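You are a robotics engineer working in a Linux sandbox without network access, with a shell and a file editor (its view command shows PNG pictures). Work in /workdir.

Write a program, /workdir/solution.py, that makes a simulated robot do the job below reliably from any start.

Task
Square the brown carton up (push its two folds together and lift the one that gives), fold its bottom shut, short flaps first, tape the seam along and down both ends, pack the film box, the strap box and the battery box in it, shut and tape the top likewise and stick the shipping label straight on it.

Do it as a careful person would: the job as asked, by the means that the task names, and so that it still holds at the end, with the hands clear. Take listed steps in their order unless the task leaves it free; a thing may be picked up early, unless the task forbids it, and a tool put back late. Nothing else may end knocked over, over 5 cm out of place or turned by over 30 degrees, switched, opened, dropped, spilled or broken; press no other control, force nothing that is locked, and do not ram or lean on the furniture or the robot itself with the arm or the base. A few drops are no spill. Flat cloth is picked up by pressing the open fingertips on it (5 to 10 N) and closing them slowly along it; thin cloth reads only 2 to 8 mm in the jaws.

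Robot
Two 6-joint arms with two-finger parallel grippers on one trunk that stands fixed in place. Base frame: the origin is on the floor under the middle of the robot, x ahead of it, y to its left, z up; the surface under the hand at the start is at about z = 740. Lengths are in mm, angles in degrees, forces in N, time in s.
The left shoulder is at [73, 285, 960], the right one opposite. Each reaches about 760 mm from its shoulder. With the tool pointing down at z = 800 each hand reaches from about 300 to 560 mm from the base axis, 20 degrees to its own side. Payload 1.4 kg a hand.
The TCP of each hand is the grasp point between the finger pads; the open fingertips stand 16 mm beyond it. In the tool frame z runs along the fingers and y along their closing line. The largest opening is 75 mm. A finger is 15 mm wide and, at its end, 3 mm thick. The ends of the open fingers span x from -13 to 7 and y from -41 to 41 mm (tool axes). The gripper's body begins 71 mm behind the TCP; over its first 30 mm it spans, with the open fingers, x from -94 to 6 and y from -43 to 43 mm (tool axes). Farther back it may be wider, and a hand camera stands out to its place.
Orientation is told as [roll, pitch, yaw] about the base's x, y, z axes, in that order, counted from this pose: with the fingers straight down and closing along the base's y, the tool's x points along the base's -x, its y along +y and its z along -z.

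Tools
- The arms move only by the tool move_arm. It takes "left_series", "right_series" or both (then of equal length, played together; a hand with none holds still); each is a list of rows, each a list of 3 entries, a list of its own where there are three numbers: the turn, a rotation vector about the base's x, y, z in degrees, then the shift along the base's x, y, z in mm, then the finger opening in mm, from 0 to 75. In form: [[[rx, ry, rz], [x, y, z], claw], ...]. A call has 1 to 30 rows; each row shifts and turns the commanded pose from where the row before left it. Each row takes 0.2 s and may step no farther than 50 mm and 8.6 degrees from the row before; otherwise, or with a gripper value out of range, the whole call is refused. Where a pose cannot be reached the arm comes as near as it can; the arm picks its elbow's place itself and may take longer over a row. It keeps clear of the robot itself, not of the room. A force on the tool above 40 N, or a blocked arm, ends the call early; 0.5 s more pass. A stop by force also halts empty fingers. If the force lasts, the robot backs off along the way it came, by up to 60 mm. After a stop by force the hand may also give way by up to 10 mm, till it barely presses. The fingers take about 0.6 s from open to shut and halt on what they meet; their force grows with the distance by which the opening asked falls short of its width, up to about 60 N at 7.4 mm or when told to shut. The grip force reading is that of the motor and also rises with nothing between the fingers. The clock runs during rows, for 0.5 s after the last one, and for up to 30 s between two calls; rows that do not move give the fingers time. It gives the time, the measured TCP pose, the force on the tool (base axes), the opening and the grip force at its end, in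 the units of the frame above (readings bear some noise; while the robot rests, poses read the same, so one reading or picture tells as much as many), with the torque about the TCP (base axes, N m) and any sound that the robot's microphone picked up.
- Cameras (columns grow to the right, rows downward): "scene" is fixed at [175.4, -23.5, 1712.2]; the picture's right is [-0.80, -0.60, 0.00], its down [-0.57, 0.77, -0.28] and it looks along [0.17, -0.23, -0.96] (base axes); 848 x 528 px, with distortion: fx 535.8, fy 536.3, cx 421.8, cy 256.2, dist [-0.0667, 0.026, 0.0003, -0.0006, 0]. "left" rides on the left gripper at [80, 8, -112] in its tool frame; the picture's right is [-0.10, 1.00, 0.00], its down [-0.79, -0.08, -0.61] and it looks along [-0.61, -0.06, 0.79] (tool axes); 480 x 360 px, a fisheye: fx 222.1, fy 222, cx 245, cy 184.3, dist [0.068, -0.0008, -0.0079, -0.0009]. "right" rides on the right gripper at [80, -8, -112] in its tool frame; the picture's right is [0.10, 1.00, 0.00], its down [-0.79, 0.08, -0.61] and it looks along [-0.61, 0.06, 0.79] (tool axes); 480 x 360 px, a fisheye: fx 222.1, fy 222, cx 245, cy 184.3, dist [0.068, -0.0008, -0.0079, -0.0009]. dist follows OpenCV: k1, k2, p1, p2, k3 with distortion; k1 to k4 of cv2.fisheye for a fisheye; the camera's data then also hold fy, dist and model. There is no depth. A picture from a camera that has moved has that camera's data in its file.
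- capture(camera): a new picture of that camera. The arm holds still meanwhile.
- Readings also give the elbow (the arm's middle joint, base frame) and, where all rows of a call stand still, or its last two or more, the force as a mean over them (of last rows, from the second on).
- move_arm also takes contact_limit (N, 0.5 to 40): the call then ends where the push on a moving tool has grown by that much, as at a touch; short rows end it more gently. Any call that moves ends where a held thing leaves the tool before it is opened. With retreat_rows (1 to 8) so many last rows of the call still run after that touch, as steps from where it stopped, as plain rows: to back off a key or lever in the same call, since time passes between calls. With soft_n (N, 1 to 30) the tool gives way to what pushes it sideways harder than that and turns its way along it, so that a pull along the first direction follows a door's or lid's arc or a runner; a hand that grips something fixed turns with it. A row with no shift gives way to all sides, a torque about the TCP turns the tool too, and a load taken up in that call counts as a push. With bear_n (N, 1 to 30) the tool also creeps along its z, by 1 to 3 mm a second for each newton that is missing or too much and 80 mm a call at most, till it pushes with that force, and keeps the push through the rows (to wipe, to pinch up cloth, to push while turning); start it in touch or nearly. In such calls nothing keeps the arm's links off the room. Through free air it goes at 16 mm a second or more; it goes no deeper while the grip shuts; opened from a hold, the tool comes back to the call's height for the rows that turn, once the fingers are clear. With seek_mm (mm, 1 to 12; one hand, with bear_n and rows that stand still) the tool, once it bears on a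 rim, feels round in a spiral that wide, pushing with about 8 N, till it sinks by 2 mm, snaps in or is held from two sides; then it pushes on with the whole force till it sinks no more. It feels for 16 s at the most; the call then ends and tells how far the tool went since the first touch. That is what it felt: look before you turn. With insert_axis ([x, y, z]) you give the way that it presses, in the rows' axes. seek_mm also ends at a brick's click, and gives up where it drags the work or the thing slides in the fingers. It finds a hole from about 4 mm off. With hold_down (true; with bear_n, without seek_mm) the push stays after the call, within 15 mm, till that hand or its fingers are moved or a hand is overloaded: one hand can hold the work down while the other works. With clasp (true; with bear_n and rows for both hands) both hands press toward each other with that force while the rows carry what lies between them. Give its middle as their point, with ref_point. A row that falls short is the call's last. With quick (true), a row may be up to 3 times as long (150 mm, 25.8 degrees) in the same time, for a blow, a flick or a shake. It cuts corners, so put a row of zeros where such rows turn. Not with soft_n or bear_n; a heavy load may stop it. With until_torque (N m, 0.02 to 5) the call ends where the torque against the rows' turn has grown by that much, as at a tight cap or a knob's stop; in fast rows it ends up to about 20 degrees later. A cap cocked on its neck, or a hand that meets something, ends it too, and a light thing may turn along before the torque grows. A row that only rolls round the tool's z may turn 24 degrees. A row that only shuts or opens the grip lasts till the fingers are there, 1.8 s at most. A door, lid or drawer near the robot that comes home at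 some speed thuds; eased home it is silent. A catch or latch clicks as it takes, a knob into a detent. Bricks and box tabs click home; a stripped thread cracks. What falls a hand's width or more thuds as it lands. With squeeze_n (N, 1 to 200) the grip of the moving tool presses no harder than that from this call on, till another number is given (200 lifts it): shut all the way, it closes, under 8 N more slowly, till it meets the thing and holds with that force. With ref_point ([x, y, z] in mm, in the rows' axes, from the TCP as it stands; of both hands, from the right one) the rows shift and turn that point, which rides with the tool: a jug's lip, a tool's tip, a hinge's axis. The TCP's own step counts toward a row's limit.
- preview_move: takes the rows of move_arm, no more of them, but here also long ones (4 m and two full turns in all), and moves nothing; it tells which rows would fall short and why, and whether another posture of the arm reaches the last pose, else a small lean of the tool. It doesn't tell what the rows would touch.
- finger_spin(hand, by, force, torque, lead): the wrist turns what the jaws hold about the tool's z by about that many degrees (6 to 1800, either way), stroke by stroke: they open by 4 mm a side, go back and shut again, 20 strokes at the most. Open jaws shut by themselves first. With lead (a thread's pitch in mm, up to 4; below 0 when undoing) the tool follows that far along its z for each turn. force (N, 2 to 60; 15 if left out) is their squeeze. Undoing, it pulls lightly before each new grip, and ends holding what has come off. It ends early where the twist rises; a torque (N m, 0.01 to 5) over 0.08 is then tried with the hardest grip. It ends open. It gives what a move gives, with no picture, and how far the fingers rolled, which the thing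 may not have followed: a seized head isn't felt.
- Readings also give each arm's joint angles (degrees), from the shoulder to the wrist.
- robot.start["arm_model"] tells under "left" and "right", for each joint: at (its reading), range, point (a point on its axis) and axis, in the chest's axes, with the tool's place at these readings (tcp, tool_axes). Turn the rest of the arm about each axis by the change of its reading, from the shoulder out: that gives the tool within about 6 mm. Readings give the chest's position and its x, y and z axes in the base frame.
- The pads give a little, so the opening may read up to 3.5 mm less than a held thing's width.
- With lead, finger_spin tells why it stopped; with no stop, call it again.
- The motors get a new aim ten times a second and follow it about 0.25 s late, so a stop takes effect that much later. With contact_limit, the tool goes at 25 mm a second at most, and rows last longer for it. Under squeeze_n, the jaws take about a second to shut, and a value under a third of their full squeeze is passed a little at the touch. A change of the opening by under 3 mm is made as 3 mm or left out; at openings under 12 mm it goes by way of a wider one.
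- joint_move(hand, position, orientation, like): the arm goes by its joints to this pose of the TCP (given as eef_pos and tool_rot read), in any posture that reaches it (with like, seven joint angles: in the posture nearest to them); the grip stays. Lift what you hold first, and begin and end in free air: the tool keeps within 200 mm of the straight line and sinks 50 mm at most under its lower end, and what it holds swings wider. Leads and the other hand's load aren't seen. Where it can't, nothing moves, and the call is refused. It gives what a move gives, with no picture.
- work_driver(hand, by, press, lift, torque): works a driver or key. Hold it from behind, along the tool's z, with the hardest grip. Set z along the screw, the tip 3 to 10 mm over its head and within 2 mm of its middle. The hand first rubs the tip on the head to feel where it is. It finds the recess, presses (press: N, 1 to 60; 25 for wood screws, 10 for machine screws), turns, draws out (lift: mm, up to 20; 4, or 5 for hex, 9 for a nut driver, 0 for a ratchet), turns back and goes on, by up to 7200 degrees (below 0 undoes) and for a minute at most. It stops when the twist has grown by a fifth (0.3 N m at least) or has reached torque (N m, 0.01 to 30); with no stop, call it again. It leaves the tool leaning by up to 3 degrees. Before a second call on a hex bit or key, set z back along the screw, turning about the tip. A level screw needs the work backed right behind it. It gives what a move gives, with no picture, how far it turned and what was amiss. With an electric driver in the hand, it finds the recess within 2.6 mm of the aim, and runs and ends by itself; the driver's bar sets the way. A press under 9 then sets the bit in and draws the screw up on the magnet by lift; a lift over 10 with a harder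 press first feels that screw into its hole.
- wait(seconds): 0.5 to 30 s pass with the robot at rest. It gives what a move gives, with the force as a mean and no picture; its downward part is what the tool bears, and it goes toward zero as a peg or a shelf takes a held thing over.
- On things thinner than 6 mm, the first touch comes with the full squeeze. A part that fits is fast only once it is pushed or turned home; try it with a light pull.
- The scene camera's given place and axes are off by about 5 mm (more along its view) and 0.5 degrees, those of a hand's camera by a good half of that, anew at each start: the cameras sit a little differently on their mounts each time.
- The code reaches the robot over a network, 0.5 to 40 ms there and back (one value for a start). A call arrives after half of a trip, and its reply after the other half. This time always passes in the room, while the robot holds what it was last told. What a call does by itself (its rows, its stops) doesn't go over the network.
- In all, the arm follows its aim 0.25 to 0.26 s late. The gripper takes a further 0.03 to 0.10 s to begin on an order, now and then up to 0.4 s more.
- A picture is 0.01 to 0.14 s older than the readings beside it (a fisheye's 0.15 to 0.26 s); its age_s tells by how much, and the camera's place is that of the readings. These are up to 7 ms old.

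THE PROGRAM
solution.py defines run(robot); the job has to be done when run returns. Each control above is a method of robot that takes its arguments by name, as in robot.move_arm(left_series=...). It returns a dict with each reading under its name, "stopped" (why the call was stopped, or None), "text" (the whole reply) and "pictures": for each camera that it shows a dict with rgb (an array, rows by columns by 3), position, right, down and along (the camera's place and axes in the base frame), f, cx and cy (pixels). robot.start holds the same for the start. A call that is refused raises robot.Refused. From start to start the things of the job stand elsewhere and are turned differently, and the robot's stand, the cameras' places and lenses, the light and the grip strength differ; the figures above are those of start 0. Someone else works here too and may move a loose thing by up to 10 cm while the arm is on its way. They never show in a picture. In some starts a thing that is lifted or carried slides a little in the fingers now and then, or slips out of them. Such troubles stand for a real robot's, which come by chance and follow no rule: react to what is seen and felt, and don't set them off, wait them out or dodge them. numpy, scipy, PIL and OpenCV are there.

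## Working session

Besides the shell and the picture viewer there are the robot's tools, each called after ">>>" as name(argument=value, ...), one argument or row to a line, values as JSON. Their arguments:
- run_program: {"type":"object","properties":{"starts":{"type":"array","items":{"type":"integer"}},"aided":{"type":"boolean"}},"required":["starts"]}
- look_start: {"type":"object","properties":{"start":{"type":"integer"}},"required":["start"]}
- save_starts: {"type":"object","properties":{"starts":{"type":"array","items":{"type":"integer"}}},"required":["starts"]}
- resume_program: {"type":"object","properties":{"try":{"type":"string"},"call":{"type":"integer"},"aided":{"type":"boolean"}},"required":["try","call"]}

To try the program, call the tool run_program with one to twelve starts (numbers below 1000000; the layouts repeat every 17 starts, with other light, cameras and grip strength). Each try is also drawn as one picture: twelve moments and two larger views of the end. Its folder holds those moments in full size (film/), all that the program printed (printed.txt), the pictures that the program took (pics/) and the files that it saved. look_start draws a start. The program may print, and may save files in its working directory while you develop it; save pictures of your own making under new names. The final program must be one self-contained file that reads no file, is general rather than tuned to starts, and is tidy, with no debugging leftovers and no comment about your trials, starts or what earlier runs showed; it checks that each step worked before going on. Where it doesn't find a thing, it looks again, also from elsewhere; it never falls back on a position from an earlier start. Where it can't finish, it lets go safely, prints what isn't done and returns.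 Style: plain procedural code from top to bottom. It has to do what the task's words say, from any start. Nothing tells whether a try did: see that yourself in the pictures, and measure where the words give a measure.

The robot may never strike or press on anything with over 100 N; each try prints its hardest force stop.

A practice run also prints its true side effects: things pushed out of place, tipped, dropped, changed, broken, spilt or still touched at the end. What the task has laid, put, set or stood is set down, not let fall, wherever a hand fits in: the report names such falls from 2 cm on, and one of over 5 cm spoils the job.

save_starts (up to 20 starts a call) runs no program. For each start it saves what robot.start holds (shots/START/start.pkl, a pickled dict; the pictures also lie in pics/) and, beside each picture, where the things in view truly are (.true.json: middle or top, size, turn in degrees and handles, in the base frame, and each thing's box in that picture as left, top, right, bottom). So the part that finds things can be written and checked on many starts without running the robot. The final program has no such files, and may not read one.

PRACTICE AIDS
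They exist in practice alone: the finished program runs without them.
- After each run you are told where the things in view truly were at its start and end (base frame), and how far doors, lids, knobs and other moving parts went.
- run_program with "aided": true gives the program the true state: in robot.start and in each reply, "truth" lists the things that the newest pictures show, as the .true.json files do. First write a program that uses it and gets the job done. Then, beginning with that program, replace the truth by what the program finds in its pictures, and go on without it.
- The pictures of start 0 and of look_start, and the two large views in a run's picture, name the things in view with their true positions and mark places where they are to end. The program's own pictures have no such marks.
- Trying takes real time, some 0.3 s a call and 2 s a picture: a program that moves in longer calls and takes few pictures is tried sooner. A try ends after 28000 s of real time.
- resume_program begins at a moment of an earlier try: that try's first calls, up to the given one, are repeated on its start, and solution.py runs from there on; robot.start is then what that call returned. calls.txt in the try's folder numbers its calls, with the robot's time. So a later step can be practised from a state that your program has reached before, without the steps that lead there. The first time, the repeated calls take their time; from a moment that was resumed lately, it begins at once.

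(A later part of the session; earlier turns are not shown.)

```bash
cd /workdir/w; cat see.py
```

```text
from core import *  # DEV


# ------------------------------------------------------------------ cameras
def project(pic, P):
    x, y, z = np.moveaxis((P - pic['position']) @ pic['axes'], -1, 0)
    k = pic['dist']
    if pic['model'] == 'fisheye':
        r = np.hypot(x, y) + 1e-9
        t = np.minimum(np.arctan2(r, z), 1.5)
        u, v = np.array([x, y]) * t * np.polyval([*k[3::-1], 1], t * t) / r
    else:
        x, y = np.array([x, y]) / np.maximum(z, 1)
        r2 = x * x + y * y
        s = 1 + r2 * (k[0] + r2 * (k[1] + r2 * k[4]))
        u = x * s + 2 * k[2] * x * y + k[3] * (r2 + 2 * x * x)
        v = y * s + 2 * k[3] * x * y + k[2] * (r2 + 2 * y * y)
    return np.stack([pic['f'] * u + pic['cx'], pic['fy'] * v + pic['cy']], -1)


def placed(pic, errors):
    """The picture with its camera's place, corrected by the errors of the camera and its arm."""
    camera = pic['camera']
    p, R = (0, np.eye(3)) if camera == 'scene' else fk(camera, pic['joints'], arm_model(camera, errors[6:]))
    return dict(pic, position=p + R @ (pic['place'] + errors[:3]), axes=R @ turned(errors[3:6]) @ pic['turn'])


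def tones_of(rgb, camera):
    """Redness, blueness and lightness, counted from those of the teal table, the least red of all large surfaces.
    What is too bright for the camera counts as white."""
    r, g, b = np.log(cv2.GaussianBlur(rgb.astype(np.float32), (0, 0), 0.7) + 4).transpose(2, 0, 1)
    tones = np.dstack([r - g, b - g, g])
    lit = tones[g > 3.8]
    if camera not in S.teal:
        S.teal[camera] = np.median(lit[lit[:, 0] <= np.percentile(lit[:, 0], 10)], axis=0)
    teal = lit[(abs(lit - S.teal[camera])[:, :2] < (0.18, 0.14)).all(1)]
    tones -= np.median(teal, axis=0) if len(teal) > 0.04 * g.size else S.teal[camera]
    tones[(np.maximum(r, b) > 5.51) & (g > 5.2), :2] = 0.35, -0.03
    return tones


def take(camera):
    pic = dict(S.robot.capture(camera=camera)['pictures'][camera], camera=camera)
    pic['place'], pic['turn'] = np.array(pic['position']), np.array([pic['right'], pic['down'], pic['along']]).T
    if camera != 'scene':
        p, R = read_pose(camera)
        pic.update(place=(pic['place'] - p) @ R, turn=R.T @ pic['turn'], joints=joints(camera))
    pic['tones'] = tones_of(pic['rgb'], camera)
    S.keep(pic)  # DEV
    return placed(pic, S.errors[camera])


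def sample(image, uv):
    return cv2.remap(image, uv.astype(np.float32), None, cv2.INTER_LINEAR, borderValue=(9, 9, 9))


COLOURS = {'table': ((-0.25, 0.16), (-0.09, 0.12), (-1.3, 0.6)),
           'floor': ((0.33, 0.55), (-0.2, 0.1), (-1.3, 0.6)),
           'brown': ((0.44, 0.8), (-0.58, -0.2), (-1.6, 0.6)),
           'deep brown': ((0.55, 0.85), (-0.85, -0.35), (-3, -0.6)),
           'green': ((-1.2, 0.2), (-0.7, -0.13), (-1.6, 0.6)),
           'blue': ((-1.2, 0.22), (0.17, 1.2), (-1.8, 0.6)),
           'cream': ((0.27, 0.5), (-0.19, 0.02), (-0.6, 1.2)),
           'white': ((0.22, 0.48), (-0.1, 0.12), (0.1, 1.2)),
           'dark': ((0.1, 0.48), (-0.1, 0.25), (-3, -0.12)),
           'orange': ((0.66, 1.1), (-1.6, -0.58), (-1.8, 0.6)),
           'red': ((1.12, 3), (-0.5, 0.2), (-2.5, 0.3))}
BLENDS = {'card': ('brown', 'deep brown'), 'taped card': ('brown', 'deep brown', 'orange')}


def coloured(tones, colour):
    ranges = [np.array(COLOURS[name]).T for name in BLENDS.get(colour, (colour,))]
    return np.any([((tones > low) & (tones < high)).all(-1) for low, high in ranges], axis=0).astype(np.float32)


# ------------------------------------------------------------------ finding things
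def block(x, y, z):
    return np.array([(a, b, c) for a in x for b in y for c in z], float)


def drum(x, y, radius, z):
    return np.array([(x + radius * cos(a), y + radius * sin(a), c) for a in range(0, 360, 20) for c in z])


def frame_of(place, z=0):
    """Turns coordinates of a thing at place (x, y, yaw) into those of the base."""
    return lambda *p: vec(place[0], place[1], z) + np.squeeze(np.array(p, float)) @ Rz(place[2]).T


def plan_view(pic, centre, half, step):
    """The picture as it lies on the level plane through centre, with x down the rows."""
    grid = np.arange(-(half // step), half // step + 1) * step
    P = centre + np.dstack([*np.meshgrid(grid, grid, indexing='ij'), np.zeros((len(grid),) * 2)])
    return dict(tones=sample(pic['tones'], project(pic, P)), points=P, eye=pic['position'], step=step)


def paint(view, shape, place):
    """Which of a shape's layers each pixel of the view would show, 0 for none."""
    eye, corner = view['eye'], view['points'][0, 0]
    image = np.zeros(view['tones'].shape[:2], np.uint8)
    for number, (colour, solids) in enumerate(shape, 1):
        for solid in solids:
            rays = frame_of(place)(solid) - eye
            P = eye + rays * ((corner[2] - eye[2]) / np.minimum(rays[:, 2:], -5))
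            outline = cv2.convexHull(((P - corner)[:, 1::-1] / view['step'] * 16).astype(np.int32))
            cv2.fillConvexPoly(image, outline, number, shift=4)
    return image


def evidence(view, shape):
    """For each layer of a shape, how far each pixel speaks for it or against it."""
    table = coloured(view['tones'], 'table')
    return [coloured(view['tones'], colour) - table for colour, solids in shape]


def extent(shape):
    P = np.vstack([solid for colour, solids in shape for solid in solids])
    return (P[:, 2].min() + P[:, 2].max()) / 2, np.hypot(P[:, 0], P[:, 1]).max()


def ring(image, gap, breadth):
    near, far = [cv2.dilate(image, np.ones((2 * n + 1,) * 2)) > 0 for n in (gap, gap + breadth)]
    return far & ~near


def search(pic, shape, near, reach, turn):
    """The rough place, within reach and turn of near, that suits a shape standing free on the table."""
    z, radius = extent(shape)
    half = radius * 1.3 + 60
    view, small = [plan_view(pic, vec(*near[:2], z), h, 4) for h in (half + reach, half)]
    inside = evidence(view, shape)
    around = coloured(view['tones'], 'table') - coloured(view['tones'], shape[-1][0])
    best, rim = [], len(small['tones']) // 2
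    for yaw in near[2] + np.arange(-turn, turn + 1, 6):
        image = paint(small, shape, (*near[:2], yaw))
        pairs = [(w, image == number) for number, w in enumerate(inside, 1)] + [(0.7 * around, ring(image, 1, 3))]
        score = sum(cv2.matchTemplate(w, np.float32(mask / (mask.sum() + 1)), cv2.TM_CCORR) for w, mask in pairs)
        i, j = np.unravel_index(score.argmax(), score.shape)
        best.append((score.max(), *view['points'][i + rim, j + rim, :2], yaw))
    return np.array(max(best)[1:])


def fit(pic, shape, place, steps=(8, 4, 2, 1)):
    """The best place near the given one, and how well it suits: 1 if the shape has its colours all over,
    less where bare table shows within its outline or its colour goes on outside."""
    z, radius = extent(shape)
    view = plan_view(pic, vec(*place[:2], z), radius * 1.5 + 70, 1 + radius // 120 * 0.5)
    weights = evidence(view, shape)

    def shown(p):
        image = paint(view, shape, p)
        return np.concatenate([w[image == number] for number, w in enumerate(weights, 1)])

    ways = [np.array(w) * (1, 1, 60 / radius) for w in np.vstack([np.eye(3), -np.eye(3)])]
    score = shown(place).sum()
    for step in steps:
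        for _ in range(12):
            better, p = max(((shown(place + step * w).sum(), place + step * w) for w in ways), key=lambda t: t[0])
            if better <= score:
                break
            score, place = better, p
    within = shown(place)
    spilt = np.sum(weights[-1][ring(paint(view, shape, place), 0, 20)] > 0)
    return place, (within.sum() - spilt) / (len(within) + 1)


def locate(pic, shape, near, reach=110, turn=30):
    return fit(pic, shape, search(pic, shape, near, reach, turn))


def lying_carton(angle, far=126):
    """The carton on its side, its side walls at that angle to the table."""
    low = [block((-126, far), (y,), (743,)) for y in (-113, 113)]
    high = [edge + vec(0, -154 * cos(angle), 5 + 150 * sin(angle)) for edge in low]
    return [('taped card', [np.vstack(wall) for wall in (low, high, (low[0], high[0]), (low[1], high[1]))])]


def standing_carton(hinge, far=0, near=0, short=0):
    """The carton on end, with its upper flaps folded in by so many degrees. Bottom up, it is open below."""
    solids = [block((-78, 78), (-113, 113), (TABLE, TABLE + 4))] if hinge < 900 else []
    for s, long in ((1, far), (-1, near)):
        solids += [block((s * 75, s * 79), (-114, 114), (TABLE, hinge)), block((-79, 79), (s * 110, s * 114), (TABLE, hinge))]
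        solids.append(np.vstack([block((s * (x - r * sin(long)),), (-111, 111), (hinge + r * cos(long),))
                                 for r in (0, 75) for x in (75, 79)]))
        solids.append(np.vstack([block((-74, 74), (s * (y - r * sin(short)),), (hinge + r * cos(short),))
                                 for r in (0, 72) for y in (110, 114)]))
    return [('taped card', solids)]


def box_shape(name, floor):
    colour, size = BOXES[name]
    return [(colour, [block(*np.outer(size[:2], (-0.5, 0.5)), (floor, floor + size[2]))])]


BOXES = {'film box': ('green', vec(114, 56, 38)), 'strap box': ('cream', vec(100, 50, 40)),
         'battery box': ('blue', vec(76, 48, 30))}
SHAPES = {name: box_shape(name, TABLE) for name in BOXES}
SHAPES['tape gun'] = [('orange', [drum(37, 8, 54, (745, 793))]),
                      ('red', [drum(37, 8, 35, (796,)), block((-150, -26), (-29, -5), (754, 784))])]
SHAPES['label'] = [('dark', [block((-34, 85), (-60, 60), (TABLE, 813))]),
                   ('white', [block((-57, 57), (-38, 38), (815,))])]
FLAT_CARTON = [('card', [block((-125, 125), (-258, 108), (745, 751))])]


# ------------------------------------------------------------------ calibration
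SPREAD = {'scene': [6] * 3 + [0.5] * 3, 'landmarks': [50, 50, 10] + [20] * 4}
SPREAD['left'] = SPREAD['right'] = [2.5] * 3 + [0.3] * 3 + [9, 9, 5, 0.7, 0.7, 0.1] + [1, 1, 1, 2.5, 2, 4]


def landmarks(marks):
    """Points on the edges of the flat carton and of the table, and the edges' outward normals."""
    carton = [(x, s * (185 if abs(x) < 50 else 182), 750 - 2.5 * s, 0, s, 0)
              for x in (-110, -90, -70, -30, -10, 10, 30, 70, 90, 110) for s in (1, -1)]
    carton += [(s * 126, y, 752.5, s, 0, 0) for y in range(-175, 25, 12) for s in (1, -1)]
    carton += [(s * 124, y, 747, s, 0, 0) for y in range(50, 180, 20) for s in (1, -1)]
    carton = np.array(carton, float)
    near, far, right, left = marks[3:]
    table = [(x, y, TABLE, s, 0, 0) for x, s in ((near, -1), (far, 1)) for y in np.linspace(right + 30, left - 30, 40)]
    table += [(x, y, TABLE, 0, s, 0) for y, s in ((right, -1), (left, 1)) for x in np.linspace(near + 30, far - 30, 24)]
    both = np.vstack([np.c_[frame_of(marks)(carton[:, :3] - vec(0, 75, 0)), carton[:, 3:] @ Rz(marks[2]).T], table])
    return both[:, :3], both[:, 3:], np.arange(len(both)) < len(carton)


def edges(pic, marks, reach):
    """Looks across each landmark for its edge: which were found, where, and the way across."""
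    P, normal, of_carton = landmarks(marks)
    uv = project(pic, P)
    across = (project(pic, P + np.cross(normal, UP)) - uv)[:, ::-1] * (1, -1)
    across *= np.sign(((project(pic, P + normal) - uv) * across).sum(1, keepdims=True))
    across /= np.linalg.norm(across, axis=1, keepdims=True) + 1e-9
    steps = np.arange(-reach - 4, reach + 4.1, 0.5)
    lines = uv[:, None] + steps[:, None] * across[:, None]
    tones, rgb = sample(pic['tones'], lines), sample(pic['rgb'].astype(np.float32), lines)
    brown, table, floor = [coloured(tones, colour) for colour in ('card', 'table', 'floor')]

    def ahead(a, n):
        return np.roll(a, -n, 1)

    fits = np.where(of_carton[:, None], ahead(brown, -5) * ahead(brown, -8) * (1 - ahead(brown, 5)) * ahead(table, 8),
                    ahead(table, -5) * ahead(table, -8) * ahead(floor, 5) * ahead(floor, 8))
    signal = np.where(of_carton[:, None], rgb[..., 0], rgb[..., 1] - rgb[..., 0])
    drop = ahead(signal, -2) - ahead(signal, 2)
    best = (drop * fits)[:, 8:-8].argmax(1) + 8
    rows, around = np.arange(len(P))[:, None], best[:, None] + np.arange(-3, 4)
    weight = np.maximum(drop[rows, around] - 0.3 * drop[rows, best[:, None]], 1e-9)
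    offset = (weight * steps[around]).sum(1) / weight.sum(1)
    found = (drop * fits)[rows[:, 0], best] > 10
    return found, (uv + across * offset[:, None])[found], across[found]


def calibrate(pics, marks):
    """Finds the errors of arms and cameras with which all pictures agree about the landmarks.
    Returns the landmarks and the pixels by which they still disagree."""
    cuts = np.cumsum([len(s) for s in SPREAD.values()])[:-1]
    spread = np.concatenate(list(SPREAD.values()))

    def parts(x):
        errors = dict(zip(SPREAD, np.split(x * spread, cuts)))
        return errors, marks + errors['landmarks']

    def misses(x, seen):
        errors, now = parts(x)
        P = landmarks(now)[0]
        return np.concatenate([((project(placed(pic, errors[pic['camera']]), P[found]) - uv) * across).sum(1)
                               for pic, (found, uv, across) in zip(pics, seen)])

    x = np.zeros(len(spread))
    for reach in (40, 30, 20, 12, 8, 5, 3, 3):
        errors, now = parts(x)
        seen = [edges(placed(pic, errors[pic['camera']]), now, reach) for pic in pics]
        miss = misses(x, seen)
        slope = np.array([misses(x + d, seen) - miss for d in np.eye(len(x)) * 0.01]).T / 0.01
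        step = np.zeros(len(x))
        for _ in range(8):
            weighted = slope.T * (0.5 / (1 + ((miss + slope @ step) / (0.2 * reach)) ** 2))
            step = -np.linalg.solve(weighted @ slope + np.eye(len(x)), weighted @ miss + x)
        x += step
    S.errors, now = parts(x)
    S.arm = {h: arm_model(h, S.errors[h][6:]) for h in HANDS}
    return now, np.median(abs(miss))


def table_edges(pic):
    """Its near, far, right and left edge, as far as the picture shows the table."""
    view = plan_view(pic, vec(550, -200, TABLE), 900, 4)
    table = cv2.morphologyEx(coloured(view['tones'], 'table'), cv2.MORPH_OPEN, np.ones((5, 5)))
    P = view['points'][table > 0]
    check(len(P), 'the table is not to be seen')
    return np.r_[np.percentile(P[:, 0], (0.2, 99.8)), np.percentile(P[:, 1], (0.2, 99.8))]
```

```bash
cd /workdir/w; sed -n 1,520p job.py
```

```text
from see import *  # DEV
from dbg import *  # DEV


# ------------------------------------------------------------------ looking round
GLANCES = {'left': [((330, -30, 910), (0, -40, -120)), ((390, 90, 980), (30, -10, -40)), ((430, 170, 900), (-30, -50, 0)),
                    ((420, 230, 920), (-50, 30, 30)), ((350, -240, 950), (-40, 30, 30))],
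           'right': [((480, -360, 900), (-50, -40, 110)), ((320, -190, 930), (-10, 20, 110)), ((400, -450, 940), (-10, 0, 20)),
                     ((380, -290, 920), (50, 30, -70)), ((410, 20, 980), (20, -20, -60))]}
BOUNDS = {name: (-size[:2] / 2, size[:2] / 2, size[2]) for name, (colour, size) in BOXES.items()}
BOUNDS.update({'tape gun': ((-152, -60), (150, 62), 56), 'label': ((-57, -60), (85, 60), 75), 'carton': ((-79, -114), (79, 114), 181)})
CAMERA = vec(80, 0, -112)


def hand_balls(claw):
    """Balls (x, y, z, radius) that cover a hand, in its tool axes."""
    fingers = [(x, s * (claw / 2 + 2), z, r) for x, z, r in ((-3, 8, 6), (-15, -25, 10), (-35, -55, 18)) for s in (1, -1)]
    body = [(x, y, -88, 18) for x in (-78, -44, -10) for y in (-27, 27)] + [(-44, 0, -130, 40), (-44, 0, -166, 45)]
    return np.array(fingers + body + [(40, 0, -122, 8), (*CAMERA, 20)])


def outward(h, heading, radius, z, lean):
    return eased(h, at(vec(60, 300 * SIDE[h], z) + Rz(heading) @ vec(radius, 0, 0), rpy(0, -lean, heading)))


def parking(h, eye):
    """The heading and radius at which an arm hides least of the work from the scene camera."""
    work = np.vstack([block(range(300, 601, 50), range(-650, 301, 50), (760,)), block(range(300, 551, 25), range(-425, -49, 25), (745, 950))])
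    rays = (work - eye) / np.linalg.norm(work - eye, axis=1, keepdims=True)

    def hidden(way):
        P = np.vstack([links(h, ik(h, *way[:2])[0])[0][1:5], way[0]])
        balls = np.vstack([np.linspace(a, b, 6) for a, b in zip(P, P[1:])]) - eye
        return np.sum(np.linalg.norm(np.cross(rays[:, None], balls), axis=2).min(1) < 85)

    return min(((heading * SIDE[h], radius) for heading in (100, 80, 120, 60, 40, 20, 0, -20, -40) for radius in (260, 190)),
               key=lambda p: hidden(outward(h, *p, 1070, 25)))


def park(*hands):
    ways = {h: outward(h, *S.parking[h], 1070, 25) for h in hands or HANDS}
    ways = {h: way for h, way in ways.items() if np.linalg.norm(S.aim[h][0] - way[0]) > 1}
    if ways:
        travel(**ways)
        for h in ways: np.linalg.norm(lag(h)) > 12 and print('PARKLAG', h, I(lag(h)))  # DEV


def glance(h):
    move(rest=2, **{h: S.aim[h]})
    return take(h)


def views(*spots):
    """The scene camera's picture, then one from a hand over each of the spots."""
    park()
    yield take('scene')
    for h, spot in spots:
        travel(**{h: outward(h, azimuth(h, spot), 230, 1070, 18)})
        pic = glance(h)
        park(h)
        yield pic


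def without(pic, name):
    """The picture with a thing blanked out, if its place is known."""
    if name not in S.things:
        return pic
    mask = np.zeros(pic['tones'].shape[:2])
    for solid in chain(*[solids for colour, solids in SHAPES[name]]):
        cv2.fillConvexPoly(mask, cv2.convexHull(project(pic, frame_of(S.things[name])(solid)).astype(np.int32)), 1)
    return dict(pic, tones=np.where(cv2.dilate(mask, np.ones((11, 11)))[..., None], np.float32(9), pic['tones']))


def spot(pic, name, near, reach, turn):
    """Locates a loose thing. The label is hidden from the search for the box that has its colour."""
    return locate(without(pic, 'label') if name == 'strap box' else pic, SHAPES[name], near, reach, turn)


def find(*names):
    """Looks for loose things all over the table."""
    best = dict.fromkeys(names, 0.35)
    spots = [('left', (480, 100)), ('right', (460, -560)), ('right', (480, -100)), ('left', (480, 400))]
    for pic in views(*(spots[1:2] + spots if names == ('tape gun',) else spots)):
        for name in names:
            if best[name] < 0.64:
                place, quality = spot(pic, name, vec(480, -150, 0), 550, 90 if name in BOXES else 180)
                versus(name, place, quality, pic)  # DEV
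                if quality > best[name]:
                    best[name], S.things[name] = quality, place
        if min(best.values()) >= 0.64:
            return
    for name in names:
        check(best[name] > 0.35, 'the %s is nowhere to be seen' % name)


def still_there(h, name):
    """Looks at a thing from the hand that is about to take it, and notes where it is now."""
    pic = glance(h)
    place, quality = spot(pic, name, S.things[name], 120, 36)
    versus(name, place, quality, pic)  # DEV
    if quality < 0.35:
        find(name)
        return False
    shift, S.things[name] = abs(place - S.things[name]), place
    return (shift < (15, 15, 10)).all()


def bare(pic):
    """The part of the carton's outline in which the picture shows bare table."""
    z, radius = extent(S.shape)
    view = plan_view(pic, vec(*S.carton[:2], z), radius * 1.5 + 70, 2)
    return coloured(view['tones'], 'table')[paint(view, S.shape, S.carton) > 0].mean()


def see_carton(shapes):
    """Finds the carton again, and tells the key of the shape that suits it best.
    If another shape suits nearly as well in another place, a second view decides."""
    fits, pics = [(0.45, None, None)], (without(pic, 'tape gun') for pic in views(('right', S.carton), ('left', S.carton)))
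    scene = next(pics)
    for pic in chain([scene], pics):
        for reach, turn in ((40, 12), (220, 48)):
            if fits[0][0] < 0.74:
                fits += [(*locate(pic, shape, S.carton, reach, turn)[::-1], key) for key, shape in shapes.items()]
                fits.sort(key=lambda f: -f[0])
        if fits[0][2] is not None: versus('carton', fits[0][1], fits[0][0], pic, fits[0][2], shapes)  # DEV
        if fits[0][0] > 0.7:
            break
    quality, place, key = fits[0]
    check(key is not None, 'the carton is not to be seen as it should be')
    rivals = [f for f in fits if f[2] is not None and f[0] > quality - 0.08]
    if any(f[2] != key and np.hypot(*(f[1] - place)[:2]) > 15 for f in rivals):
        pic = next(pics, scene)
        print('   rivals', [(f[2], round(f[0], 2), round(fit(pic, shapes[f[2]], f[1], ())[1], 2)) for f in rivals])  # DEV
        quality, place, key = max(rivals, key=lambda f: f[0] + fit(pic, shapes[f[2]], f[1], ())[1])
    S.carton, S.shape = place, shapes[key]
    S.bare = bare(scene)
    return key


def see_standing():
    see_carton({'standing': standing_carton(S.hinge, **S.flaps)})


def approach(**ways):
    """Brings hands close to the carton, and makes sure that it is still in its place."""
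    travel(**ways)
    more = bare(without(take('scene'), 'tape gun')) - S.bare
    if more > 0.015: print('   bare', round(S.bare, 3), round(more, 3))  # DEV
    check(more < 0.04, 'the carton has moved')


def packed():
    return not any(name in S.things for name in BOXES)


def holds(h, low, high):
    return low < width(h) < high


def lag(h):
    """How far the fingertips are from where they are meant to be."""
    return fingertips(h) - S.aim[h][0] - 16 * S.aim[h][1][:, 2]


def survey():
    """Calibrates arms and cameras on the flat carton and the table's edges."""
    S.parking = {h: parking(h, np.array(S.robot.start['pictures']['scene']['position'])) for h in HANDS}
    S.errors = {name: np.zeros(len(spread)) for name, spread in SPREAD.items()}
    see_carton({0: FLAT_CARTON})
    pics, before = [take('scene')], S.carton
    S.height = 940
    for h, ways in GLANCES.items():
        for p, angles in ways:
            travel(**{h: at(p, rpy(*angles), claw=0)})
            pics.append(glance(h))
        park(h)
    S.height = 1010
    see_carton({0: FLAT_CARTON})
    check(abs(S.carton - before).max() < 3, 'the carton has moved')
    marks, disagreement = calibrate(pics, np.r_[before, table_edges(pics[0])])
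    print('calibration', marks, disagreement)  # DEV
    S.carton, S.edge = marks[:3], marks[3]
    for h in HANDS:
        S.aim[h] = (*pose(h), np.zeros(6), None)
    check(disagreement < 1, 'the cameras do not agree')


def find_things():
    find('label', 'tape gun', *BOXES)
    S.gun_home = S.things['tape gun']


# ------------------------------------------------------------------ keeping clear
def room(points, radii=0, handled='carton'):
    """The least distance of these balls from the things on the table, but for the one that is handled."""
    least = 200
    for name, place in dict(S.things, carton=S.carton).items():
        if name != handled:
            low, high, height = BOUNDS[name]
            local = (points - vec(*place[:2], TABLE)) @ Rz(place[2])
            beyond = local - np.clip(local, (*low, 0), (*high, height))
            least = min(least, (np.linalg.norm(beyond, axis=1) - radii).min())
    return least


def off_trunk(way):
    """By how many mm the hand's camera keeps clear of the robot's trunk."""
    x, y, z = way[0] + way[1] @ CAMERA
    return max(x - 192, abs(y) - 330, z - 1000)


def leeway(h, way, handled='carton'):
    """How freely a hand takes up a waypoint: mm from things, or the like from the ends of its joints."""
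    q, degrees = ik(h, *way[:2])
    balls = hand_balls(75 if way[3] is None else way[3])
    points = np.vstack([way[0] + balls[:, :3] @ way[1].T, links(h, q)[0][3]])
    return min(room(points, np.r_[balls[:, 3], 48], handled), 2 * degrees + 6, off_trunk(way))


# ------------------------------------------------------------------ squaring the carton up
def backstop(place, push=0, down=0, up=0):
    """The shut left fingers on the table, as a stop for the fold that stays down."""
    Z = Rz(place[2])
    way = tip(frame_of(place, TABLE)(-15, 120 + up / 5, 1 + up), Z @ rpy(-26, -15), Z @ vec(0, -push, -down), 0)
    return eased('left', way, place[2])


def lifter(place, angle, push=0, out=0, up=0):
    """The shut right fingers against the fold that gives, when the side walls are at that angle."""
    Z, dip, lead = Rz(place[2]), angle * 0.6, np.interp(angle, (2, 10, 60, 75), (-2, 6, 6, 1))
    p = frame_of(place, TABLE)(-15, -109 - 150 * cos(angle) - out, 150 * sin(angle) + lead + up)
    R = Z @ rpy(np.interp(angle, (30, 75), (7, -5)), -15 - angle / 10)
    return eased('right', tip(p, R, Z @ vec(0, cos(dip), -sin(dip)) * push, 0), place[2])


def astride(place, angle, roll, up, across=0, claw=50):
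    """The open right fingers astride the upper right fold."""
    R = Rz(place[2]) @ rpy(roll, -15)
    drop = claw * R[2, 1]
    y = -110 - 150 * cos(angle) + min(drop * cos(angle) / sin(angle), 10) + across
    p = frame_of(place, TABLE)(-15, y, 8 + 150 * sin(angle) - drop + up)
    return eased('right', tip(p, R, claw=claw, side=-claw / 2), place[2])


def squaring_place():
    outline = np.vstack([block((-126, 126), np.linspace(-260, 110, 12), (0,)), block(np.linspace(-126, 126, 9), (-260, 110), (0,))])

    def merit(place):
        W = frame_of(place, TABLE)
        ways = [('left', backstop(place)), ('right', lifter(place, 2, out=20)), ('right', by_flap(W(-51, 0, 156), place[2], 35))]
        return min([room(W(outline)) - 25] + [leeway(h, way) for h, way in ways] + [12]) - abs(place[1] + 150) / 40 - abs(place[2]) / 8

    x = np.clip(S.edge + 270, 420, 445)
    return max((vec(x, y, yaw) for y in range(-100, -330, -10) for yaw in range(-20, 21, 5)), key=merit)


def slide_flat_carton(goal):
    a, b = [frame_of(place, 750)(np.clip(310 - S.carton[0], 0, 40), -75, 0) for place in (S.carton, goal)]
    turn = goal[2] - S.carton[2]
    start = eased('right', tip(a, rpy(0, -8, azimuth('right', a) - turn / 2), claw=75))[1]
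    drag = unit(b - a + 1e-3) * 4
    approach(right=eased('right', tip(a + 50 * UP, start, claw=75)))
    move(speed=12, rest=2, right=[tip(a, start), tip(a, start, -9 * UP)])
    move(speed=15, turn=3, rest=2, right=[tip(a, start, drag - 9 * UP), tip(b, Rz(turn) @ start, drag - 9 * UP)])
    show('right')  # DEV
    move(speed=15, right=tip(b + 50 * UP, Rz(turn) @ start))
    S.carton = goal


def raise_fold(place):
    """Pushes the two folds together and lifts the one that gives. If the whole carton tilts instead, pushes harder."""
    approach(left=backstop(place, up=55), right=lifter(place, 2, out=22, up=55))
    move(speed=12, left=backstop(place, up=14), right=lifter(place, 2, out=20, up=14))
    move(speed=3, rest=2, left=backstop(place), right=lifter(place, 2, out=20))
    show()  # DEV
    for hardest in (26, 30, 33):
        for angle, push in ((2, 5), (2, hardest), (10, hardest), (20, 16), (30, 12), (45, 8), (55, 7)):
            with suppress(Trouble):
                move(speed=6, turn=3, rest=1, left=backstop(place, 0.7 * push, 3 + push / 5), right=lifter(place, angle, push))
            if angle in (10, 55): show()  # DEV
        if (fingertips('right') - S.aim['right'][0]) @ Rz(place[2])[:, 1] > -15:
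            move(speed=6, turn=3, rest=3, left=backstop(place, 3, 4), right=lifter(place, 75, 5))
            move(speed=12, right=[lifter(place, 55), lifter(place, 35), lifter(place, 25, out=30, up=10)])
            return
        move(speed=8, rest=1, right=[lifter(place, 25, 8), lifter(place, 2, 5)])
    raise Trouble('the fold does not give')


def fold_over(place):
    """Folds the tube far over the other way and holds it there, so that it springs back to square."""
    W, Z = frame_of(place, TABLE), Rz(place[2])
    move(speed=20, right=[shifted('right', 70 * UP), astride(place, 25, 35, 75, -22, 72)])
    move(speed=12, rest=1, right=astride(place, 25, 35, 0, -22, 72))
    stages = (30, 35, 3, 0), (45, 35, 8, 10), (60, 32, 12, 15), (75, 30, 12, 15), (90, 30, 3, 15), (102, 28, -10, 10)
    move(speed=10, rest=1, right=[astride(place, *stage) for stage in stages])
    move(speed=15, left=[eased('left', tip(W(-30, 200, 110), Z @ rpy(-40, -15))), eased('left', tip(W(-80, 330, 170), Z @ rpy(-20, -15)))])
    move(speed=8, rest=1, right=[astride(place, *stage) for stage in ((115, 25, -12, 5), (130, 20, -12), (135, 15, -20))])
    wait(25)
    show('right'); shot('135')  # DEV
    stages = (130, 15, 5), (115, 15, 10, -5), (100, 15, 15, -10), (80, 25, 25, -25), (70, 25, 70, -45)
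    move(speed=10, right=[astride(place, *stage) for stage in stages])


def square_up():
    shapes = {0: FLAT_CARTON, **{angle: lying_carton(angle) for angle in (20, 35, 50, 70, 80, 85, 90, 95, 100)}}
    goal, S.angle = squaring_place(), see_carton(shapes)
    print('squaring place', goal)  # DEV
    for _ in range(3):
        if S.angle == 0 and (abs(S.carton - goal) > (15, 12, 6)).any():
            slide_flat_carton(goal)
            S.angle = see_carton(shapes)
    if S.angle == 0:
        raise_fold(S.carton)
    elif S.angle < 80:
        approach(left=backstop(S.carton, up=55), right=astride(S.carton, 25, 35, 75, -22, 72))
        move(speed=5, rest=1, left=[backstop(S.carton), backstop(S.carton, 3, 4)])
    if S.angle < 80:
        fold_over(S.carton)
        S.angle = see_carton(shapes)
    check(S.angle >= 80, 'it does not stay open')


def by_flap(hinge, yaw, slope, bend=None, claw=None):
    """The right hand on the long flap that has this hinge; at slope 90 it comes from above."""
    Q = Rz(yaw) @ Ry(slope)
    return at(hinge - Rz(yaw) @ Ry(slope if bend is None else bend) @ vec(54, 0, 0), frame(Q @ Rz(20)[:, 0], y=Q @ UP), claw=claw)


def stand_up():
    """Lifts the tube by its near upper flap and stands it on its far end."""
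    S.hinge, S.flaps = 917, dict(far=0, near=0, short=0)
    shapes = {'lying': lying_carton(S.angle), 'standing': standing_carton(S.hinge)}
    if see_carton(shapes) == 'standing':
        return
    find(*BOXES)
    S.work = goal = work_place()
    yaw = S.carton[2]
    print('work place', goal)  # DEV
    hinge = frame_of(S.carton, TABLE)(-51, -75 * cos(S.angle), 6 + 150 * sin(S.angle))
    way = by_flap(hinge, yaw, 35, 0, 75)
    approach(right=at(way[0] - 60 * way[1][:, 2] + 20 * UP, way[1], claw=75))
    move(speed=15, rest=1, right=way)
    for claw, bend, up in ((40, 5, 0), (24, 15, 4), (14, 25, 6), (0, 35, 8)):
        with suppress(Trouble):
            move(rest=1, right=by_flap(hinge + up * UP, yaw, 35, bend, claw))
    grip(right=0)
    show('right')  # DEV
    check(holds('right', 1, 10), 'the flap is not in the fingers')

    def tilted(angle, up):
        return eased('right', by_flap(vec(goal[0] - 79, goal[1], TABLE + up) + Ry(angle) @ vec(-177, 0, 156), 0, 80), 0)

    S.height = 1070
    move(speed=15, turn=4, rest=2, right=[by_flap(hinge + 70 * UP, yaw, 55), tilted(68, 25)])
    S.carton = goal
    move(speed=10, rest=2, right=[tilted(69, -4), tilted(78, -4), tilted(88, -4)])
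    show('right'); shot('stand')  # DEV
    grip(right=40)
    move(right=eased('right', shifted('right', -60 * S.aim['right'][1][:, 2])))
    check(see_carton(shapes) == 'standing', 'it has fallen back')


# ------------------------------------------------------------------ folding the flaps
def at_short_flap(h, place, inward, up, lean, claw=75, push=(0, 0)):
    """The inner of the open fingers at a short flap, the outer one outside its wall. It pushes inward and down."""
    p = frame_of(place, S.hinge - 4)(-10, SIDE[h] * (110 - inward), up)
    force = -Rz(place[2]) @ vec(0, SIDE[h] * push[0], push[1])
    ways = [eased(h, tip(p, rpy(-SIDE[h] * (lean + more), -20, place[2]), force, claw, -SIDE[h] * (claw / 2 + 2)), place[2])
            for more in (0, 5, 10, 15)]
    return next((way for way in ways if margin(h, way) > 4), ways[-1])


def fold_short_flaps():
    """Folds both in at once, and squeezes them toward their walls so far that they spring back to level."""
    def both(*stages):
        return together(*[{h: at_short_flap(h, S.carton, *stage) for h in HANDS} for stage in stages])

    def arc(angle, lean):
        return 54 * sin(angle), 54 * cos(angle), lean, 75, (1 + angle / 30) * vec(cos(angle), sin(angle))

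    see_standing()
    approach(**{h: at_short_flap(h, S.carton, -30, 100, 25) for h in HANDS})
    move(speed=15, **both((-25, 55, 25)))
    move(speed=10, **both((-5, 54, 25), arc(20, 25), arc(45, 25), arc(70, 20), arc(95, 15), (40, -35, 12, 75, (0, 2))))
    show(); shot('arc')  # DEV
    move(speed=8, rest=2, options=dict(squeeze_n=16), **both((35, -38, 10, 50, (0, 2)), (20, -36, 8, 20, (0, 2))))
    wait(6)
    show(); shot('short')  # DEV
    astride_walls = lag('left')[1] - lag('right')[1] < 18
    squeezed = all(holds(h, 10, 44 if packed() else 27) and lag(h)[2] < 20 for h in HANDS)
    move(speed=15, options=dict(squeeze_n=200), **both((35, -30, 12, 60), (38, 10, 15), (20, 50, 20), (-10, 110, 25)))
    check(astride_walls and squeezed, 'they do not go down far enough')
    S.flaps['short'] = 90


def at_long_flap(place, side, angle, out=0, down=0, claw=None):
    """The left hand at the left corner of the far (side 1) or near long flap, folded in by that angle."""
    Q = Rz(place[2]) @ Ry(-side * angle)
    R = Q @ frame((0, -cos(8), -sin(8)), x=(0, sin(8), -cos(8)))
    return at(frame_of(place, S.hinge)(side * 77, 0, 0) + Q @ vec(0, 100, 58) - out * R[:, 2], R, push=-down * UP, claw=claw)


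def fold_long_flap(flap, side):
    """Takes a long flap by its corner and rolls it down. It springs back by less than half the way."""
    see_standing()
    approach(left=at_long_flap(S.carton, side, S.flaps[flap], 60, claw=60))
    move(speed=15, rest=1, left=at_long_flap(S.carton, side, S.flaps[flap]))
    grip(3, left=0)
    check(holds('left', 1, 7), 'it is not in the fingers')
    for angle in (35, 55, 68, 80):
        if angle > S.flaps[flap] and np.linalg.norm(lag('left')) < 14:
            move(speed=15, turn=5, left=at_long_flap(S.carton, side, angle, down=2 + angle / 25))
            S.flaps[flap] = 0.57 * angle
    show('left'); shot('down')  # DEV
    folded = np.linalg.norm(lag('left')) < 14
    if folded:
        wait(6)
    move(speed=15, turn=5, left=at_long_flap(S.carton, side, S.flaps[flap] + 4, down=1))
    grip(2, left=25)
    move(speed=20, left=at_long_flap(S.carton, side, S.flaps[flap] + 4, 60))
    check(folded, 'it jams')


# ------------------------------------------------------------------ taping
GUN_LEAN = 15


def gun_point(along, left):
    """A point of the gun, in the axes of the hand that holds it."""
    return vec((along + 60) * cos(GUN_LEAN), -(left + 17), (along + 60) * sin(GUN_LEAN))


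def at_handle(place, up=0, claw=None):
    u = Rz(place[2])[:, 0]
    return at(frame_of(place, 769 + up)(-60, -17, 0), frame(u * sin(GUN_LEAN) - UP * cos(GUN_LEAN), x=u), claw=claw)


def over_gun(place, claw=None):
    p, R = at_handle(place, 120)[:2]
    inward = Rz(azimuth('right', p)) @ vec(-10, 0, 0)
    ways = [at(p + k * inward, R, claw=claw) for k in range(5)]
    return next((way for way in ways if margin('right', way) > 4), ways[-1])


def gun_reach(place):
    return min(margin('right', at_handle(place, up)) for up in (0, 70))


def swivelled(place):
    """The gun's place once the closing jaws have turned it about its handle as far as the wrist needs."""
    handle = frame_of(place)(-60, -17, 0)
    places = [vec(*(handle - Rz(yaw) @ vec(-60, -17, 0))[:2], yaw) for yaw in place[2] + np.arange(16)]
    return next((p for p in places if gun_reach(p) > 1.5), max(places, key=gun_reach))


def handy(place):
    """The nearest place toward the right arm's base at which the gun is in easy reach."""
    places = [place - Rz(azimuth('right', place)) @ vec(inward, 0, 0) for inward in range(0, 140, 10)]
    return next((p for p in places if gun_reach(swivelled(p)) > 1.5 and np.hypot(*(p[:2] - (60, -300))) < 570), place)


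def shift_gun(goal):
    """Sets the gun down at the goal, with the hand the other way round, which reaches farther."""
    def way(place, up=0, claw=None):
        return eased('right', at(frame_of(place, 769 + up)(-50, -17, 0), rpy(0, -5, place[2]), claw=claw), place[2])

    def in_place():
        find('tape gun')
        return (abs(S.things['tape gun'] - goal) < (15, 15, 10)).all()

    if not in_place():
        travel(right=way(S.things['tape gun'], 110, 75))
        check(still_there('right', 'tape gun'), 'the tape gun has moved')
        move(speed=15, rest=1, right=way(S.things['tape gun']))
        grip(4, right=0)
        move(speed=10, turn=3, rest=2, right=[way(S.things['tape gun'], 10), way(goal, 10), way(goal)])
        grip(3, right=60)
        move(speed=20, right=way(goal, 120))
        check(in_place(), 'the tape gun lies askew')
    S.gun_astray = False


def take_gun():
    before = S.things['tape gun']
    travel(right=over_gun(swivelled(before), 75))
    if not still_there('right', 'tape gun'):
        S.gun_home, S.gun_astray = S.gun_home + S.things['tape gun'] - before, True
        raise Trouble('the tape gun has been moved')
    place = S.things['tape gun'] = swivelled(S.things['tape gun'])
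    move(speed=15, rest=1, right=[at_handle(place, 50), at_handle(place)])
    grip(4, right=0)
    grip(3, right=0)
    show('right')  # DEV
    S.gun_astray = True
    check(holds('right', 18, 27), 'the tape gun is not in the fingers')
    S.load['right'] = (5, gun_point(18, -3))


def put_gun_down():
    place = S.things['tape gun']
    check(holds('right', 18, 27), 'the tape gun has slipped out')
    move(swing=True, right=over_gun(place))
    move(speed=15, rest=1, right=[at_handle(place, 60), at_handle(place, 12)])
    S.load['right'] = None
    move(speed=8, rest=1, right=at_handle(place))
    grip(3, right=60)
    move(speed=20, right=[at_handle(place, 60), over_gun(place)])


def at_roller(place, y, up, slope, push=0, down=0):
    """The gun's roller on the line of the seam; at slope 90 its handle points straight up."""
    t = Rz(place[2])[:, 1]
    u, v = -cos(slope) * t - sin(slope) * UP, cos(slope) * UP - sin(slope) * t
    R = frame(u * sin(GUN_LEAN) - np.cross(u, v) * cos(GUN_LEAN), x=u)
    return at(frame_of(place, S.hinge + 2)(0, y, up), R, gun_point(138, -48), push * t - down * UP)


def on_ridge(place, up, down=0, claw=75):
    """The open left fingers astride the long flaps."""
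    way = tip(frame_of(place, S.hinge + 2)(0, 75, up), rpy(0, -46, place[2] - 78), -down * UP, claw)
```

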